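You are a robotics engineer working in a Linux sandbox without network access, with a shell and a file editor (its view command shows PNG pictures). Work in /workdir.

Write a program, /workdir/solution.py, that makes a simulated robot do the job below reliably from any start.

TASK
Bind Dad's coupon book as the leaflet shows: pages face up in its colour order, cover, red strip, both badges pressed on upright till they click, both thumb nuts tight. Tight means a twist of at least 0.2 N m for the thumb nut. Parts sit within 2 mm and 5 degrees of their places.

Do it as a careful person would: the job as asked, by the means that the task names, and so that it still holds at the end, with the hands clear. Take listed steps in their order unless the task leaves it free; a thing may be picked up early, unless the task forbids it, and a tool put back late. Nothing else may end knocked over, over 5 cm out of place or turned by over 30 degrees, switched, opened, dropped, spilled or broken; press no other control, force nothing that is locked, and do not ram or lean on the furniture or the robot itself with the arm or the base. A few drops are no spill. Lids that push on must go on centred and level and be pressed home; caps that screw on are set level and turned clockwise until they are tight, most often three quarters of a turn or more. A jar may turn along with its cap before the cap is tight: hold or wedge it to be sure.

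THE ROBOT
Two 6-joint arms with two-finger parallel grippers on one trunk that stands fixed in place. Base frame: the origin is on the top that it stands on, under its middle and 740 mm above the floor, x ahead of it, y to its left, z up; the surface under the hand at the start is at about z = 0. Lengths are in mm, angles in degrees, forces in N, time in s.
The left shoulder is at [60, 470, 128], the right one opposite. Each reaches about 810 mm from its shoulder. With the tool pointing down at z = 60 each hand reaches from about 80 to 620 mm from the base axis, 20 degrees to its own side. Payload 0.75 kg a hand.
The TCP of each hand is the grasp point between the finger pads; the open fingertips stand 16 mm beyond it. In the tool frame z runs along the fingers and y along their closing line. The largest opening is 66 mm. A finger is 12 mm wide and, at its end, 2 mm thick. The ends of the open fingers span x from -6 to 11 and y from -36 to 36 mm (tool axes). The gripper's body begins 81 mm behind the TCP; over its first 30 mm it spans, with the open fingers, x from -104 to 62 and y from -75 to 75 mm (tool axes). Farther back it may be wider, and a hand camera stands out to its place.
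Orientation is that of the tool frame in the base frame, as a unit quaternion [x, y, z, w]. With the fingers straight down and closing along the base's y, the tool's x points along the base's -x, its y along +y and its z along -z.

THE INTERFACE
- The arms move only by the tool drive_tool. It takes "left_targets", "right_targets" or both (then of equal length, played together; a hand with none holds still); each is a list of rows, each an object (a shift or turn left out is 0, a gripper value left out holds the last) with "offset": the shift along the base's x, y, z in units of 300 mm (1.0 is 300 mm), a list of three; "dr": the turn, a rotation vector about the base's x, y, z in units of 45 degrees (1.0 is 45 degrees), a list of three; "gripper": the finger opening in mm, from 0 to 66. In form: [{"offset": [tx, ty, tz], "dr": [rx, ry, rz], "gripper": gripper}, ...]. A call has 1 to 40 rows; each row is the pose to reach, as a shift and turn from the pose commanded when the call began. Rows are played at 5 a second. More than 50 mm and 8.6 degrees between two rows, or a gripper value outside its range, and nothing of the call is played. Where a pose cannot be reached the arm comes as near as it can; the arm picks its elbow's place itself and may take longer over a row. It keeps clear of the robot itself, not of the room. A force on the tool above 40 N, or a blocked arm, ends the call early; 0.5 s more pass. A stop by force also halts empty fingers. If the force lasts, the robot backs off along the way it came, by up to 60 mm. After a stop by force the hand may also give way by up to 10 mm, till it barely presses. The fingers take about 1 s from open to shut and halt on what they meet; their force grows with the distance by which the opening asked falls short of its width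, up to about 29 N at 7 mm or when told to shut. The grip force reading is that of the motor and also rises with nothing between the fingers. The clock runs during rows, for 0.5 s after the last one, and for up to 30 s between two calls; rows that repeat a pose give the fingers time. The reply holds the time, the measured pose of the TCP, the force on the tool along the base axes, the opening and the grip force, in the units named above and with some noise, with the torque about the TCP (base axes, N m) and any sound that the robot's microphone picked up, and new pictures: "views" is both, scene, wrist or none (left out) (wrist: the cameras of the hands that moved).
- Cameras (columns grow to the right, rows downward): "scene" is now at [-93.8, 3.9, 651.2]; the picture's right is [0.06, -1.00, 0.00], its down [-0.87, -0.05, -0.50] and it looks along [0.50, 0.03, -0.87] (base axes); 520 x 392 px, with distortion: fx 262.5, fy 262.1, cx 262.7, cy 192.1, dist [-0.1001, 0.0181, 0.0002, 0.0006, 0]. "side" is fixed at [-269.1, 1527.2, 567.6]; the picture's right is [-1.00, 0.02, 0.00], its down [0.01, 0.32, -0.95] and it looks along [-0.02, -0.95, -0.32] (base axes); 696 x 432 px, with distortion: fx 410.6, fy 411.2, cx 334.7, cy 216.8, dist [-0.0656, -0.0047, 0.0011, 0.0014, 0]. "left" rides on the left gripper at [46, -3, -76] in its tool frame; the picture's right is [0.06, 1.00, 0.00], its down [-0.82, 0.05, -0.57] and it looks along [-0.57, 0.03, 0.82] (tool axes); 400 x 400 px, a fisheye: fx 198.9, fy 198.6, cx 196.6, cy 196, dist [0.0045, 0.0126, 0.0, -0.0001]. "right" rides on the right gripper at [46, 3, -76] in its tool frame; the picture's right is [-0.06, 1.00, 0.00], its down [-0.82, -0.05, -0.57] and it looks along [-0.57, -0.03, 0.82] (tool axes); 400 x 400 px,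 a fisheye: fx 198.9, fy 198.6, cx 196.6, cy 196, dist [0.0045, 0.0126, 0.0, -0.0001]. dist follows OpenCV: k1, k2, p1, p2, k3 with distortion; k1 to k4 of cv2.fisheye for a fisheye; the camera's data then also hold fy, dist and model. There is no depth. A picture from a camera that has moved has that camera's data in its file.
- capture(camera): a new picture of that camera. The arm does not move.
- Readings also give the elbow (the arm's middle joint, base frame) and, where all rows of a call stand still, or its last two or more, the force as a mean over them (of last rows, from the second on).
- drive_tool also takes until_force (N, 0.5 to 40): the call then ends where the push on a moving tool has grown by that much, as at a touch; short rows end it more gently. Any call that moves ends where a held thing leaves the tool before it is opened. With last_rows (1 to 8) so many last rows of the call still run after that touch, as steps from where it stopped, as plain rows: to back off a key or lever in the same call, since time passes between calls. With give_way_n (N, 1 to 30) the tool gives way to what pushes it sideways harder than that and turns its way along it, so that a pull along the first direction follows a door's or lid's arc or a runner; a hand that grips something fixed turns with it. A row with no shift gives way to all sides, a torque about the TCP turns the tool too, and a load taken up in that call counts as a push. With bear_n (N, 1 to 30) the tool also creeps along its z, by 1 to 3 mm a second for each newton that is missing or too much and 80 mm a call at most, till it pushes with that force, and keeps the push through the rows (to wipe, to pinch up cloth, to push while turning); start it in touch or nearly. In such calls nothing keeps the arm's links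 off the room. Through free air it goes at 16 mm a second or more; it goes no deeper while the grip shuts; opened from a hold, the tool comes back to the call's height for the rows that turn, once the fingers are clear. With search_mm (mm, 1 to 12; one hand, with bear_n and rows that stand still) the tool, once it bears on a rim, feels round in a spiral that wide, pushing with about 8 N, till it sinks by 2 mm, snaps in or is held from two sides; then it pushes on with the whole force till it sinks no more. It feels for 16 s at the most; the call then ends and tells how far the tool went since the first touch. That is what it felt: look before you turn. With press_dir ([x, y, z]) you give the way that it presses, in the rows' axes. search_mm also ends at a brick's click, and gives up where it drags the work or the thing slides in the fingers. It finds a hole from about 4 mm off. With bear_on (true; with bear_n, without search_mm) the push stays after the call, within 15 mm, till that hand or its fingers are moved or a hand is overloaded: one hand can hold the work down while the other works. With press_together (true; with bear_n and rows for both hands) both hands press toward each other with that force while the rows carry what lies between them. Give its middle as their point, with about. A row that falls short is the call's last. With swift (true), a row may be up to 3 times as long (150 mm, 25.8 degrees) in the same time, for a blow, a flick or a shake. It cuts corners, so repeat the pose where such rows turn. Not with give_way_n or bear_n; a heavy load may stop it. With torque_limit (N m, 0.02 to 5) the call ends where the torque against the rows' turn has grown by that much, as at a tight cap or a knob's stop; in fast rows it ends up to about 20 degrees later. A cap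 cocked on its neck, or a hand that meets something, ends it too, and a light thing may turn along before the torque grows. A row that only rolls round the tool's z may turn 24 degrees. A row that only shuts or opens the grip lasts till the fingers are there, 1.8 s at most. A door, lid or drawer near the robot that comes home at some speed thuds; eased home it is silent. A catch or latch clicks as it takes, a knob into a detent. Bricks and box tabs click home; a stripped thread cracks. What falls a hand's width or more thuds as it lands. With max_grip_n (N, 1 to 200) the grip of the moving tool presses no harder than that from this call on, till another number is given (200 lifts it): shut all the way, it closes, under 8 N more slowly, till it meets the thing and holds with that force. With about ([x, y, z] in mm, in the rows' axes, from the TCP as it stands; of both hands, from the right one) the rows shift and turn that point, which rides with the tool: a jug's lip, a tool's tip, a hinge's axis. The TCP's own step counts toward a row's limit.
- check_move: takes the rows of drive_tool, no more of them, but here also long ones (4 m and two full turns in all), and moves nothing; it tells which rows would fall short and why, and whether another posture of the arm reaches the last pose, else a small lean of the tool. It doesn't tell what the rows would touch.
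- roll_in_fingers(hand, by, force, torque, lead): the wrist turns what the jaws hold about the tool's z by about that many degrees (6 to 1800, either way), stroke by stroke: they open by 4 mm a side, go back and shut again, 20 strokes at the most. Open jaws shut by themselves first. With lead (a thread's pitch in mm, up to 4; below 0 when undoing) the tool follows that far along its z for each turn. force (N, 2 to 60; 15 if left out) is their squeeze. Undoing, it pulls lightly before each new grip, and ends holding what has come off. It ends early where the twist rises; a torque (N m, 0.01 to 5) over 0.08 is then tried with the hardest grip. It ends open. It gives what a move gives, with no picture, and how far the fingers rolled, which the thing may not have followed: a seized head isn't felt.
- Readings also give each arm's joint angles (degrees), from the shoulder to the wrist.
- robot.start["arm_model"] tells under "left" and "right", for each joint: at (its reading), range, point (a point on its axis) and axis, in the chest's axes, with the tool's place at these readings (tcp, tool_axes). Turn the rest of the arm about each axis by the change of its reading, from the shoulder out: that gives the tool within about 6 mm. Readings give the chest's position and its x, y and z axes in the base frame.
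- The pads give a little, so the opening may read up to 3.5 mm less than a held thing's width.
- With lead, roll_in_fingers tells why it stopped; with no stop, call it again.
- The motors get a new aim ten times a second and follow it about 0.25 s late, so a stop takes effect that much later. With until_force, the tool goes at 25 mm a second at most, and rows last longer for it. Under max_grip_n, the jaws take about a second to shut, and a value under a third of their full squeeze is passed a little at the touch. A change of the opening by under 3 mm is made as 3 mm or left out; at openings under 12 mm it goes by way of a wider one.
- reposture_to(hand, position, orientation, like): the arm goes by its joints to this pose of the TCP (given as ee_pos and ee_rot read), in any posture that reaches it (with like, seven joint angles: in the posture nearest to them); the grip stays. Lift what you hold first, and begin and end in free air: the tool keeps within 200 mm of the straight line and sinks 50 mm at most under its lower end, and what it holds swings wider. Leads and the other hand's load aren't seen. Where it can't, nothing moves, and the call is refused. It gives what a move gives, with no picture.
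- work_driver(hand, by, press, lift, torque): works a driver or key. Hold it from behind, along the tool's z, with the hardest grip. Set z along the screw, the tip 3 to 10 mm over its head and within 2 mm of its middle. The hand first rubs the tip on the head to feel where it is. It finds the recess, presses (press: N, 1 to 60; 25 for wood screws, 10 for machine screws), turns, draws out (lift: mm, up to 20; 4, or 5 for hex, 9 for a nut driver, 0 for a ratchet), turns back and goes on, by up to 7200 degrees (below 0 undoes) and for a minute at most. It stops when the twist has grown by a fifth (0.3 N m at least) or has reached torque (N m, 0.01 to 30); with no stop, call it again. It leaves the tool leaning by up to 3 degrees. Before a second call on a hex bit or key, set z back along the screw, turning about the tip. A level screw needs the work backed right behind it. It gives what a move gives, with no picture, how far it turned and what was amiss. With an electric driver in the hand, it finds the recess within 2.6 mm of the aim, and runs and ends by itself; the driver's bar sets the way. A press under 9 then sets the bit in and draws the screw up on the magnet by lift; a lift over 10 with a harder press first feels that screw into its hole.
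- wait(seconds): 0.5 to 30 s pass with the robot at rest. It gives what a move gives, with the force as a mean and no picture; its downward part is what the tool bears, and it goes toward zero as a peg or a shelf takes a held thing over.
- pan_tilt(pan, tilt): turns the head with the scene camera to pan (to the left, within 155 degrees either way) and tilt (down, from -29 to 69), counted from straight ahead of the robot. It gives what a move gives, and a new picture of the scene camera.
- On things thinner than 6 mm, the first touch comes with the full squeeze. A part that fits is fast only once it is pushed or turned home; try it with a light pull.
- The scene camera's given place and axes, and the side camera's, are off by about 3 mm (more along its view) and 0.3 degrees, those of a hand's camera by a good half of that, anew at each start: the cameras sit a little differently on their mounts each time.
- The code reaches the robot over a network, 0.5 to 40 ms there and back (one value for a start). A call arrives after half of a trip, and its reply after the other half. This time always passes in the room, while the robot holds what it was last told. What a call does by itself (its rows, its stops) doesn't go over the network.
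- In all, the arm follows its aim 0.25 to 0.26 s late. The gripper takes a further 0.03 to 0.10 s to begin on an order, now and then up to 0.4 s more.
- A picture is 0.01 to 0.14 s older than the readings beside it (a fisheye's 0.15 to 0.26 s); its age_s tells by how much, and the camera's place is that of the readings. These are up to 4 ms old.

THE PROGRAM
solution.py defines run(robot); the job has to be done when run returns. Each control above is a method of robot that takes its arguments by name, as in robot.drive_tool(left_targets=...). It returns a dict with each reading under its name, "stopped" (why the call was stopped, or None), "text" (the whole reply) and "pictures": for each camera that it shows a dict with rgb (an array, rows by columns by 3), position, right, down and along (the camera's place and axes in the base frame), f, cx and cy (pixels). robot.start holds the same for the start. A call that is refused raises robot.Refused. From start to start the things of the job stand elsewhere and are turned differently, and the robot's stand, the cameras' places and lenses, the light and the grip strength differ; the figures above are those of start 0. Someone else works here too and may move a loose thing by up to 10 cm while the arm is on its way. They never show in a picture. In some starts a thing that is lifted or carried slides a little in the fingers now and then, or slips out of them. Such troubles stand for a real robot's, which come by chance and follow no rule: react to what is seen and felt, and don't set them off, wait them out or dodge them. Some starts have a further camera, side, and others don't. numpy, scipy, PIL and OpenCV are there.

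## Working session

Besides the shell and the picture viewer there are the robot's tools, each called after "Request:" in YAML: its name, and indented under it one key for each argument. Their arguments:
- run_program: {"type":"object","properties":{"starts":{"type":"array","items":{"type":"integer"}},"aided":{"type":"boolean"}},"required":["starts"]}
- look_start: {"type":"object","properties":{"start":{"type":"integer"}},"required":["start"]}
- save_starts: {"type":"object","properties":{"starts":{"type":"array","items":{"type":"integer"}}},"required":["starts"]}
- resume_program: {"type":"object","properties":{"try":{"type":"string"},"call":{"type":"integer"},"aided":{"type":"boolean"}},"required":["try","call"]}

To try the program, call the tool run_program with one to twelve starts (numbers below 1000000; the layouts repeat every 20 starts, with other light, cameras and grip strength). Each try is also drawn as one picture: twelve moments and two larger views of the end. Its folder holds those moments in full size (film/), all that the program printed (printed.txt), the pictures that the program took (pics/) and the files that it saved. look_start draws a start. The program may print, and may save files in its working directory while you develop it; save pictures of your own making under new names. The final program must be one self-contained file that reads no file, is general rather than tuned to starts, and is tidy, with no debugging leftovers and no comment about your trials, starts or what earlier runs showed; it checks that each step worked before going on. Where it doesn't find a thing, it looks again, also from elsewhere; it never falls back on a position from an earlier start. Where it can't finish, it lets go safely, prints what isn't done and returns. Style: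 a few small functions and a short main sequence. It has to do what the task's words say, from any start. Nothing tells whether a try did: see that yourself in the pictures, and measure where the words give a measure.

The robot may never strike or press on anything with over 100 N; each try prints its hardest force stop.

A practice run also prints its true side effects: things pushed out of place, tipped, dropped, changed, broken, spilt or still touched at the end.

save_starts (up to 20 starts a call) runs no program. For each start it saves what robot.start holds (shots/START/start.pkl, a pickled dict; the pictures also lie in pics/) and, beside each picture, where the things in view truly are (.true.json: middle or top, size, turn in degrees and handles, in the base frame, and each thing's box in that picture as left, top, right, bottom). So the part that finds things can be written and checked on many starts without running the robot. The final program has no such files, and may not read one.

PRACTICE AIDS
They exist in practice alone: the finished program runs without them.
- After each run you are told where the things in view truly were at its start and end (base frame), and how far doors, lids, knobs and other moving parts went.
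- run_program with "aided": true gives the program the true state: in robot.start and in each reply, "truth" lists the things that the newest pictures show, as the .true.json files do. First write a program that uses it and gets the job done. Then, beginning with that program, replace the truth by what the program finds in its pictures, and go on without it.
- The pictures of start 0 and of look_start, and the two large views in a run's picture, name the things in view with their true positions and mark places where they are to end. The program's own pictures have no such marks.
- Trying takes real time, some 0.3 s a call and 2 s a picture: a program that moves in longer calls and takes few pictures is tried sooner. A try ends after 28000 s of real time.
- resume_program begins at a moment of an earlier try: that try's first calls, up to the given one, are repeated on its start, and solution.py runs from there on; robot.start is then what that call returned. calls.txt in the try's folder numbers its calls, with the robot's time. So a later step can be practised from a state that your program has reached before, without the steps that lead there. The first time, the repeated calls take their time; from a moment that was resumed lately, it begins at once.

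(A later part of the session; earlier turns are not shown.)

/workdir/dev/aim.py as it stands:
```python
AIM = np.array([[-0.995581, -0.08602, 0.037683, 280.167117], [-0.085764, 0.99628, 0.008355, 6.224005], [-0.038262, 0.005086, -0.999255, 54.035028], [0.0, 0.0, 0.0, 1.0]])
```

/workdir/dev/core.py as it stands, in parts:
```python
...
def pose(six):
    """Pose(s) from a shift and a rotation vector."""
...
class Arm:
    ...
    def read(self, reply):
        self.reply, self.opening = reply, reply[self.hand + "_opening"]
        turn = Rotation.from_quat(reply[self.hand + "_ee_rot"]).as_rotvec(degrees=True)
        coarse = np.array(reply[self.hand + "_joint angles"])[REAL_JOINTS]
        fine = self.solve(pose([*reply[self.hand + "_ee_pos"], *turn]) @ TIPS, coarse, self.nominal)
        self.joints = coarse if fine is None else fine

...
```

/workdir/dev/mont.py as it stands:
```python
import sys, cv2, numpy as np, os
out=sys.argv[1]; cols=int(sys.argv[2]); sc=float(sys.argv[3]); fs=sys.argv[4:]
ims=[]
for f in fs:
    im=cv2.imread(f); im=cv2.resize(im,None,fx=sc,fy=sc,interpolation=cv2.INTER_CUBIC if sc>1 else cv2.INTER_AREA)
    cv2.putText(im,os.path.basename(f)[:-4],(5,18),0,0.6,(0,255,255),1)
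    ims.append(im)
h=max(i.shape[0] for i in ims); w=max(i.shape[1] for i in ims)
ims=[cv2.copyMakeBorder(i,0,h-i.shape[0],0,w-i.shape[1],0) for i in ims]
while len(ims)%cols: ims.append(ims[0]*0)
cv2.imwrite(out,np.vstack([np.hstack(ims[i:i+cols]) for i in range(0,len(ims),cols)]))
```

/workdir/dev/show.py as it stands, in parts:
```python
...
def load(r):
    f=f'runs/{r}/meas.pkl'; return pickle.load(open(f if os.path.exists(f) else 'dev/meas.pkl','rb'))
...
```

```bash
cd /workdir && cat runs/023_start3/printed.txt | cut -c1-260
```

```text
0 start [279.26   3.08  46.91] [-0.01  0.08] 61.4 [1.2, 2.6, 4.3] [-0.27, 0.16, -0.04] 23.3 [([284.0, 1.0, 47.0], -104.0, 1, [40.0, 54.0]), ([339.0, -157.0, 13.0], -89.0, 0, [6.0, 20.0])]
9 [ 0.06 -0.28 -0.15 -0.16  0.11  0.15]
10 open [281.37  -0.08  39.31] [-0.01  3.06] -164.0 [-1.1, -2.2, 0.2] [0.1, 0.06, -0.03] 36.3 []
12 gripped [281.05   0.22  39.37] [-0.23  2.96] -164.3 [-2.1, -7.0, 6.9] [0.23, -0.02, 0.07] 23.1 []
13 turned [281.63  -0.53  37.19] [-0.39  2.35] 165.9 [-2.7, -8.2, 3.4] [0.26, 0.26, -0.01] 23.1 []
14 seen [281.62  -0.58  37.21] [-0.38  2.51] 165.9 [-3.4, -8.0, 4.1] [0.26, 0.21, 0.03] 23.1 [([233.0, 17.0, 23.0], -178.0, 0, [0.0, 47.0]), ([285.0, -1.0, 45.0], -77.0, 0, [38.0, 52.0])]
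17 open [283.12   6.68  53.9 ] [-0.88  1.14] -163.9 [0.6, 2.2, 0.1] [0.0, 0.04, -0.04] 35.9 []
19 gripped [278.58   8.52  53.73] [-0.85  0.78] -164.3 [3.5, 10.1, 20.4] [-0.29, 0.25, -0.02] 0.0 []
20 turned [282.23   0.13  53.38] [-1.19  1.52] 165.8 [-8.0, -19.5, 19.0] [0.2, 0.04, 0.03] 0.0 []
21 seen [282.33   0.43  53.39] [-1.19  1.52] 165.8 [-7.2, -16.4, 18.2] [0.0, 0.14, 0.0] 0.0 [([239.0, 28.0, 23.0], -179.0, 0, [0.0, 47.0]), ([290.0, 9.0, 44.0], 52.0, 0, [37.0, 51.0])]
24 open [282.87   4.83  51.7 ] [-0.93  1.24] -164.1 [5.0, 12.6, 1.5] [-0.21, 0.18, -0.08] 35.9 []
26 gripped [282.38   5.03  51.4 ] [-0.93  1.23] -164.4 [0.9, -0.1, 17.1] [0.02, 0.16, -0.04] 24.8 []
27 turned [283.86  -0.9   49.36] [-0.92  1.73] 165.5 [-5.9, -12.2, 15.9] [-0.15, 0.2, 0.08] 24.8 []
28 seen [283.96  -0.8   49.26] [-0.92  1.73] 165.5 [-4.2, -12.2, 16.5] [-0.29, 0.26, 0.06] 24.8 [([237.0, 23.0, 23.0], 179.0, 0, [0.0, 47.0]), ([288.0, 2.0, 44.0], 125.0, 0, [36.0, 51.0])]
31 open [284.     6.15  54.75] [-1.14  0.89] -164.0 [1.4, 2.2, 1.8] [-0.16, 0.18, -0.05] 35.7 []
33 gripped [283.68   5.66  52.59] [-1.03  1.19] -164.2 [-0.3, -1.4, 15.9] [0.05, -0.15, 0.01] 0.0 []
34 turned [283.82   3.5   52.11] [-1.41  0.9 ] 166.0 [-3.5, -7.1, 15.4] [0.3, 0.02, 0.02] 0.0 []
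35 seen [283.82   3.5   52.11] [-1.41  0.9 ] 166.0 [-2.1, -7.9, 14.4] [0.32, 0.04, 0.03] 0.0 [([237.0, 24.0, 23.0], 179.0, 0, [0.0, 47.0]), ([288.0, 3.0, 43.0], 155.0, 0, [36.0, 50.0])]
38 open [283.82   6.44  55.28] [-0.93  0.98] -164.0 [-0.7, 0.5, 0.7] [0.21, -0.01, 0.0] 35.9 []
40 gripped [283.23   4.61  52.13] [-0.87  1.39] -164.2 [0.0, -1.7, 14.6] [0.34, -0.04, -0.02] 0.0 []
41 turned [284.2    3.09  51.33] [-1.32  0.96] 165.8 [-1.9, -4.6, 17.1] [0.06, 0.14, 0.0] 0.0 []
42 seen [284.1    3.09  51.33] [-1.32  0.97] 166.0 [-1.5, -3.9, 16.3] [-0.03, 0.2, -0.02] 0.0 [([237.0, 24.0, 23.0], 179.0, 0, [0.0, 47.0]), ([287.0, 3.0, 42.0], -164.0, 0, [35.0, 49.0])]
45 open [283.45   6.6   54.38] [-0.98  1.09] -164.0 [1.8, 3.7, 2.3] [-0.1, 0.16, -0.05] 35.9 []
47 gripped [282.69   5.    51.2 ] [-0.98  1.34] -164.2 [-1.8, -2.6, 13.5] [0.37, -0.07, -0.02] 0.0 []
48 turned [282.34   3.91  50.74] [-1.09  0.86] 165.7 [-2.4, -4.9, 12.9] [0.31, 0.04, 0.02] 0.0 []
49 seen [282.34   3.91  50.74] [-1.09  0.86] 165.7 [-1.8, -6.2, 13.7] [0.42, -0.02, 0.02] 0.0 [([237.0, 23.0, 23.0], 179.0, 0, [0.0, 47.0]), ([287.0, 2.0, 41.0], -134.0, 0, [34.0, 48.0])]
52 open [283.93   7.24  54.38] [-0.93  0.98] -164.2 [3.0, 7.3, 2.1] [-0.18, 0.15, -0.08] 35.9 []
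54 gripped [282.82   4.89  50.64] [-0.77  1.44] -164.2 [-1.0, -0.9, 14.9] [0.26, -0.04, -0.08] 0.0 []
55 turned [279.83   3.66  49.93] [-1.23  1.2 ] 165.5 [-4.9, -10.5, 13.9] [0.33, -0.09, 0.12] 0.0 []
56 seen [279.83   3.66  49.93] [-1.23  1.2 ] 165.7 [-4.7, -10.7, 13.7] [0.33, -0.05, 0.06] 0.0 [([236.0, 23.0, 23.0], 179.0, 0, [0.0, 47.0]), ([287.0, 2.0, 41.0], -81.0, 0, [34.0, 48.0])]
59 open [284.33   6.34  53.89] [-0.93  0.98] -164.3 [4.0, 9.8, 3.2] [-0.29, 0.14, -0.02] 35.9 []
61 gripped [283.43   4.06  49.95] [-0.82  1.54] -164.3 [-3.9, -6.5, 13.6] [0.39, -0.03, -0.01] 0.0 []
62 turned [277.42   1.63  50.01] [-0.87  1.65] 165.3 [-8.2, -16.1, 15.1] [0.32, 0.04, 0.11] 0.0 []
63 seen [277.52   1.83  50.01] [-0.87  1.66] 165.4 [-7.5, -13.7, 16.4] [0.18, 0.1, 0.07] 0.0 [([238.0, 25.0, 23.0], 178.0, 0, [0.0, 47.0]), ([288.0, 4.0, 41.0], -95.0, 0, [34.0, 48.0])]
66 open [284.67   5.72  54.97] [-1.08  1.04] -164.0 [-0.2, 2.2, 1.9] [0.01, 0.07, -0.04] 35.9 []
68 gripped [283.1    3.25  49.97] [-0.71  1.59] -164.3 [4.1, 8.2, 18.4] [-0.26, 0.19, -0.05] 0.0 []
69 turned [277.71   1.69  49.73] [-0.86  1.82] 165.4 [-4.4, -10.2, 18.4] [-0.29, 0.26, 0.02] 0.0 []
70 seen [277.84   2.    49.71] [-0.95  1.75] 165.7 [-5.1, -10.3, 18.4] [-0.29, 0.29, 0.01] 0.0 [([239.0, 28.0, 23.0], 178.0, 0, [0.0, 47.0]), ([290.0, 7.0, 41.0], -99.0, 0, [34.0, 48.0])]
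```

```bash
cd /workdir && python3 - <<'EOF'
import pickle,sys,types
sys.path.insert(0,'dev')
from core import *
exec(open('dev/aim.py').read())
np.set_printoptions(precision=1, suppress=True, linewidth=200)
s,L=pickle.load(open('runs/023_start3/log.pkl','rb'))
C=AIM
P=lambda r: pose([*r['right_ee_pos'],*Rotation.from_quat(r['right_ee_rot']).as_rotvec(degrees=True)])
for i,(n,kw,r) in enumerate(L[:26]):
    row=kw['right_targets'][-1]
    if row: C[:3,3]+=np.array(row['offset'])*300; C[:3,:3]=pose([0,0,0,*np.array(row['dr'])*45])[:3,:3]@C[:3,:3]
    print(i+1,len(kw['right_targets']),r['clock'],C[:3,3],C[:2,2]*57.3,P(r)[:3,3],P(r)[:2,2]*57.3,r['right_joint angles'],r['right_ft_force'],[k for k in kw if 'targ' not in k])
print(L[12][2]['text'][-600:])
EOF
```

```text
1 4 938.3 [278.9   8.7  61. ] [1.9 1.3] [277.7   8.3  60.8] [1.8 1.1] [66.0, 37.0, 0.0, 66.7, -1.3, 74.6, 61.4] [-2.2, -4.2, -1.4] ['max_grip_n']
2 9 940.6 [280.5   9.9 100.1] [2.4 2.2] [278.9   9.3  87.7] [1.7 1.1] [65.9, 36.2, 0.0, 62.9, -1.1, 79.3, 61.3] [-1.5, -0.5, -7.0] []
3 2 941.6 [281.8   5.9  70.7] [2.1 1.1] [279.8   7.7  73.6] [1.8 1.3] [65.7, 36.2, 0.0, 65.7, -1.1, 76.1, 61.2] [4.0, 9.0, 2.7] []
4 11 944.3 [281.6   5.4  66.4] [1.9 0.6] [279.9   7.1  70.7] [1.6 1.2] [65.6, 36.4, 0.0, 65.8, -0.9, 76.0, 61.1] [-2.1, -4.0, 2.2] []
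5 11 947.0 [282.3   6.9  67.5] [2.2 0.8] [281.7   9.6  72.6] [2.1 1.7] [65.7, 36.6, 0.0, 65.2, -1.2, 75.9, 61.1] [-0.6, -1.5, 2.1] []
6 11 949.7 [281.9   6.6  67.3] [2.1 0.7] [281.5   8.5  72.1] [2.  1.3] [65.6, 36.6, 0.0, 65.2, -1.2, 76.2, 61.2] [-2.9, -5.1, 0.7] []
7 11 952.4 [281.6   6.8  67.3] [2.  0.7] [281.1   9.2  74.4] [2.2 1.6] [65.7, 36.4, 0.0, 65.2, -1.3, 76.2, 61.4] [1.7, 2.2, 5.0] []
8 11 955.1 [281.4   6.7  66.4] [1.9 0.6] [280.2   8.5  72.2] [1.5 1.6] [65.6, 36.4, 0.0, 65.6, -0.8, 75.9, 61.0] [0.4, 1.1, 3.6] []
9 5 956.6 [280.9   6.7  51.4] [1.9 0.7] [280.3   9.   57. ] [1.5 1.6] [65.6, 37.4, 0.0, 66.8, -0.8, 73.8, 61.0] [0.4, 2.9, 4.2] []
10 13 959.8 [280.8   6.6  51.4] [1.8 0.6] [281.    6.4  53.1] [ 1.9 -1.6] [66.0, 39.2, 0.0, 64.3, -2.5, 77.1, -164.1] [-1.1, -2.2, 0.2] []
11 4 961.3 [280.8   6.6  51.4] [1.8 0.6] [280.6   6.5  53.3] [ 1.9 -1.6] [66.1, 39.2, 0.0, 64.3, -2.5, 77.1, -164.3] [0.4, 0.5, 0.7] ['max_grip_n']
12 4 962.6 [279.5   4.2  43.2] [ 1.4 -0.3] [280.6   6.7  53.2] [ 2.1 -1.5] [66.1, 39.2, 0.0, 64.4, -2.6, 77.0, -164.3] [-2.1, -7.0, 6.9] []
13 23 967.7 [279.5   4.2  43.2] [ 1.4 -0.3] [281.1   5.8  51.1] [ 2.3 -0.9] [66.0, 38.7, 0.0, 65.7, -2.6, 75.6, 165.9] [-2.7, -8.2, 3.4] ['torque_limit']
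14 1 968.4 [279.5   4.2  43.2] [ 1.4 -0.3] [281.1   5.8  51.1] [ 2.3 -1.1] [66.0, 38.7, 0.0, 65.7, -2.6, 75.6, 165.9] [-3.4, -8.0, 4.1] ['views']
15 4 969.8 [282.9  11.2  67.9] [2.7 2.5] [282.2   8.9  56.1] [ 2.8 -0.6] [66.2, 38.7, 0.0, 64.6, -2.9, 76.1, 166.2] [-2.4, -5.2, -7.5] []
16 4 971.3 [282.9  11.2  67.9] [2.7 2.5] [283.   10.   58.2] [ 3.  -0.5] [66.2, 38.7, 0.0, 64.3, -2.9, 76.2, 166.2] [0.0, -2.5, -6.1] ['max_grip_n']
17 18 975.4 [282.9  11.2  67.9] [2.7 2.5] [282.6  12.6  68. ] [2.8 0.3] [66.1, 38.2, 0.0, 63.3, -2.4, 77.1, -164.0] [0.6, 2.2, 0.1] []
18 4 977.1 [282.9  11.2  67.9] [2.7 2.5] [278.   14.4  68.1] [2.6 0.4] [66.6, 38.2, 0.0, 63.3, -2.3, 77.1, -164.3] [-1.4, 0.2, -0.4] ['max_grip_n']
19 4 978.4 [279.5   4.1  43.7] [ 1.4 -0.3] [278.   14.4  67.9] [2.7 0.7] [66.6, 38.0, 0.0, 63.6, -2.3, 76.7, -164.3] [3.5, 10.1, 20.4] []
20 23 987.5 [279.5   4.1  43.7] [ 1.4 -0.3] [281.6   6.2  67.5] [ 3.1 -0.1] [66.1, 37.0, 0.0, 65.4, -2.9, 76.4, 165.9] [-8.0, -19.5, 19.0] ['torque_limit']
21 1 988.3 [279.5   4.1  43.7] [ 1.4 -0.3] [281.7   6.5  67.5] [ 3.1 -0.1] [66.1, 37.1, 0.0, 65.3, -2.9, 76.4, 165.9] [-7.2, -16.4, 18.2] ['views']
22 4 989.6 [282.9  11.2  67.9] [2.7 2.5] [281.4   9.2  68.7] [3.1 0.6] [66.2, 37.1, 0.0, 65.1, -2.8, 76.1, 165.9] [-4.5, -13.3, -1.1] []
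23 4 991.7 [282.9  11.2  67.9] [2.7 2.5] [281.8  10.   69.5] [3.1 0.6] [66.2, 37.1, 0.0, 64.9, -2.7, 76.1, 166.3] [-4.6, -10.3, -0.1] ['max_grip_n']
24 18 995.8 [282.9  11.2  67.9] [2.7 2.5] [282.3  10.8  65.8] [2.8 0.2] [66.1, 38.0, 0.0, 63.9, -2.6, 76.7, -164.1] [5.0, 12.6, 1.5] []
25 4 997.3 [282.9  11.2  67.9] [2.7 2.5] [282.   11.   65.8] [2.8 0.2] [66.1, 38.0, 0.0, 64.0, -2.5, 76.7, -164.4] [3.1, 5.5, -0.6] ['max_grip_n']
26 4 998.6 [279.5   4.1  43.6] [ 1.4 -0.3] [281.8  11.   65.5] [2.8 0.2] [66.1, 38.1, 0.0, 64.0, -2.5, 76.7, -164.4] [0.9, -0.1, 17.1] []
: 65.5
left_grasp_force: 0.1
left_joint angles: [1.2, -22.2, 0.0, 110.8, -2.2, 90.9, 4.4]
left_elbow: [2.0, 471.0, 427.9]
right_ee_pos: [281.1, 5.8, 51.1]
right_ee_rot: [0.762, 0.647, 0.01, 0.019]
right_ft_force: [-2.7, -8.2, 3.4]
right_torque: [0.26, 0.26, -0.01]
right_opening: 23.1
right_grasp_force: 33.3
right_joint angles: [66.0, 38.7, 0.0, 65.7, -2.6, 75.6, 165.9]
right_elbow: [155.1, -255.8, 325.0]
right joints allow a turn about the tool's z of: [10.0, -340.0]
chest position: [-0.1, -0.1, 127.9]
chest axes: [[1.0, 0.0, 0.0], [0.0, 1.0, 0.0], [0.0, 0.0, 1.0]]
head pan, tilt: [-0.1, 62.0]
```

```bash
cd /workdir && ls runs/018_start3/pics | head -20; python3 dev/mont.py v/a.png 3 1.3 $(ls runs/018_start3/pics/*right.png | sed -n '4,9p'); cat dev/off.py dev/t2.py | head -60; python3 - <<'EOF'
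import json,glob,numpy as np
for s in range(20):
    T=json.load(open(glob.glob(f'shots/{s}/pics/*scene.true.json')[0])); T=T if isinstance(T,list) else T['things']
    tr=[t for t in T if 'tray' in t['name']]; lv=[t['centre'][1] for t in T if t['name'] in('coupon page','book front board','spine strip')]
    print(s,[(t['centre'][:2],t['size'][:2]) for t in tr],round(np.mean(lv)),T[0]['centre'],T[0]['yaw'],[t['name'] for t in T[16:]])
EOF
```

```text
462_right.json
462_right.png
463_right.json
463_right.png
465_right.json
465_right.png
470_right.json
470_right.png
471_right.json
471_right.png
473_right.json
473_right.png
475_right.json
475_right.png
482_right.json
482_right.png
484_right.json
484_right.png
486_right.json
486_right.png
from core import *
import pickle,time
np.set_printoptions(precision=2,suppress=True,linewidth=200)
class Fake:
    def __init__(s,start): s.start=start
    def capture(s,camera): return s.next
    def drive_tool(s,**k): return s.next
def setup(s):
    st,L=pickle.load(open(f'runs/004_start{s}/log.pkl','rb'))
    board,leaves,badges,nuts=make_parts(); parts=[board]+leaves+[badges[0],nuts[0],badges[1],nuts[1]]
    for p,t in zip(parts,st['truth']):
        p.place=at(*t['centre'][:2],t['foot_top_z'][0]+p.thickness,t['yaw'])@at(-6*('page' in p.name))
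    rb=Fake(st); out=[]
    for h in('left','right'):
        A=Arm(rb,h); V=[]
        for l in L:
            if l['tag']=='cal' and l['h']==h: rb.next=l['r']; V.append(A.look())
        out.append((A,V))
    return parts,out
def cal(s):
    parts,out=setup(s); E=pickle.load(open('dev/E.pkl','rb'))
    for A,V in out:
        A.errors=E[s,A.hand]
        for v in V: v.camera=A.camera(v.joints)
    return parts,out
def save(rows,name='v/a.png'): cv2.imwrite(name,np.vstack([np.hstack(r) for r in rows]).clip(0,255).astype(np.uint8)[:,:,::-1])
def draw(v,p,T,k=2,im=None):
    if im is None: im=cv2.resize(v.picture['rgb'],None,fx=k,fy=k,interpolation=cv2.INTER_CUBIC)
    e=trace(v,p,T,2); m=e.misses(T)
    for uv,n,d in zip(v.pixels(carry(T,e.points)),e.across,m):
        q=uv if abs(d)>50 else uv-n*d
        cv2.circle(im,tuple(((q+.5)*k).astype(int)),1,(255,0,255) if abs(d)>50 else (0,255,0) if abs(d)<1 else (0,0,255),-1)
    return im
from off import *
import core
core.note=lambda *a: print(*a)
E={}
for s in range(4):
    parts,out=setup(s)
    for A,V in out:
        t0=time.time(); ok=calibrate(A,V,parts[:9]); E[s,A.hand]=A.errors.copy()
pickle.dump(E,open('dev/E.pkl','wb'))
0 [([355.0, -230.0], [300.0, 290.0]), ([341.0, 360.0], [300.0, 290.0])] 59 [318.0, 81.0, 23.0] -31.0 []
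1 [([341.0, -274.0], [300.0, 290.0]), ([335.0, 288.0], [300.0, 290.0])] 1 [250.0, -65.0, 23.0] -1.0 []
2 [([355.0, 320.0], [300.0, 290.0]), ([347.0, -279.0], [300.0, 290.0])] 14 [274.0, -1.0, 23.0] 42.0 []
3 [([340.0, 333.0], [300.0, 290.0]), ([346.0, -270.0], [300.0, 290.0])] 25 [239.0, 31.0, 23.0] -15.0 []
4 [([351.0, -264.0], [300.0, 290.0]), ([355.0, 323.0], [300.0, 290.0])] 24 [269.0, 91.0, 23.0] 26.0 []
5 [([357.0, -381.0], [300.0, 290.0]), ([352.0, 227.0], [300.0, 290.0])] -83 [269.0, -111.0, 23.0] 163.0 []
6 [([355.0, -280.0], [300.0, 290.0]), ([341.0, 304.0], [300.0, 290.0])] 6 [280.0, 50.0, 23.0] 152.0 []
7 [([351.0, -383.0], [300.0, 290.0]), ([333.0, 214.0], [300.0, 290.0])] -91 [305.0, -111.0, 23.0] 139.0 []
8 [([329.0, 313.0], [300.0, 290.0]), ([355.0, -280.0], [300.0, 290.0])] 10 [377.0, 4.0, 23.0] -47.0 []
9 [([355.0, -280.0], [300.0, 290.0]), ([355.0, 320.0], [300.0, 290.0])] 14 [321.0, 70.0, 23.0] -154.0 []
10 [([333.0, 365.0], [300.0, 290.0]), ([355.0, -230.0], [300.0, 290.0])] 61 [363.0, 99.0, 23.0] 11.0 []
11 [([343.0, 313.0], [300.0, 290.0]), ([355.0, -280.0], [300.0, 290.0])] 11 [297.0, -17.0, 23.0] -172.0 []
12 [([355.0, -280.0], [300.0, 290.0]), ([339.0, 307.0], [300.0, 290.0])] 8 [282.0, 6.0, 23.0] 163.0 []
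13 [([347.0, -275.0], [300.0, 290.0]), ([339.0, 299.0], [300.0, 290.0])] 6 [322.0, -12.0, 23.0] -81.0 []
14 [([332.0, 287.0], [300.0, 290.0]), ([339.0, -265.0], [300.0, 290.0])] 4 [372.0, 36.0, 23.0] -176.0 []
15 [([347.0, 225.0], [300.0, 290.0]), ([355.0, -380.0], [300.0, 290.0])] -83 [289.0, -46.0, 23.0] -78.0 []
16 [([355.0, -280.0], [300.0, 290.0]), ([352.0, 322.0], [300.0, 290.0])] 15 [316.0, 37.0, 23.0] 163.0 []
17 [([333.0, 321.0], [300.0, 290.0]), ([331.0, -275.0], [300.0, 290.0])] 17 [380.0, 48.0, 23.0] 25.0 []
18 [([355.0, -280.0], [300.0, 290.0]), ([348.0, 326.0], [300.0, 290.0])] 17 [389.0, 1.0, 23.0] -127.0 []
19 [([353.0, 306.0], [300.0, 290.0]), ([355.0, -280.0], [300.0, 290.0])] 6 [336.0, 13.0, 23.0] 132.0 []
```

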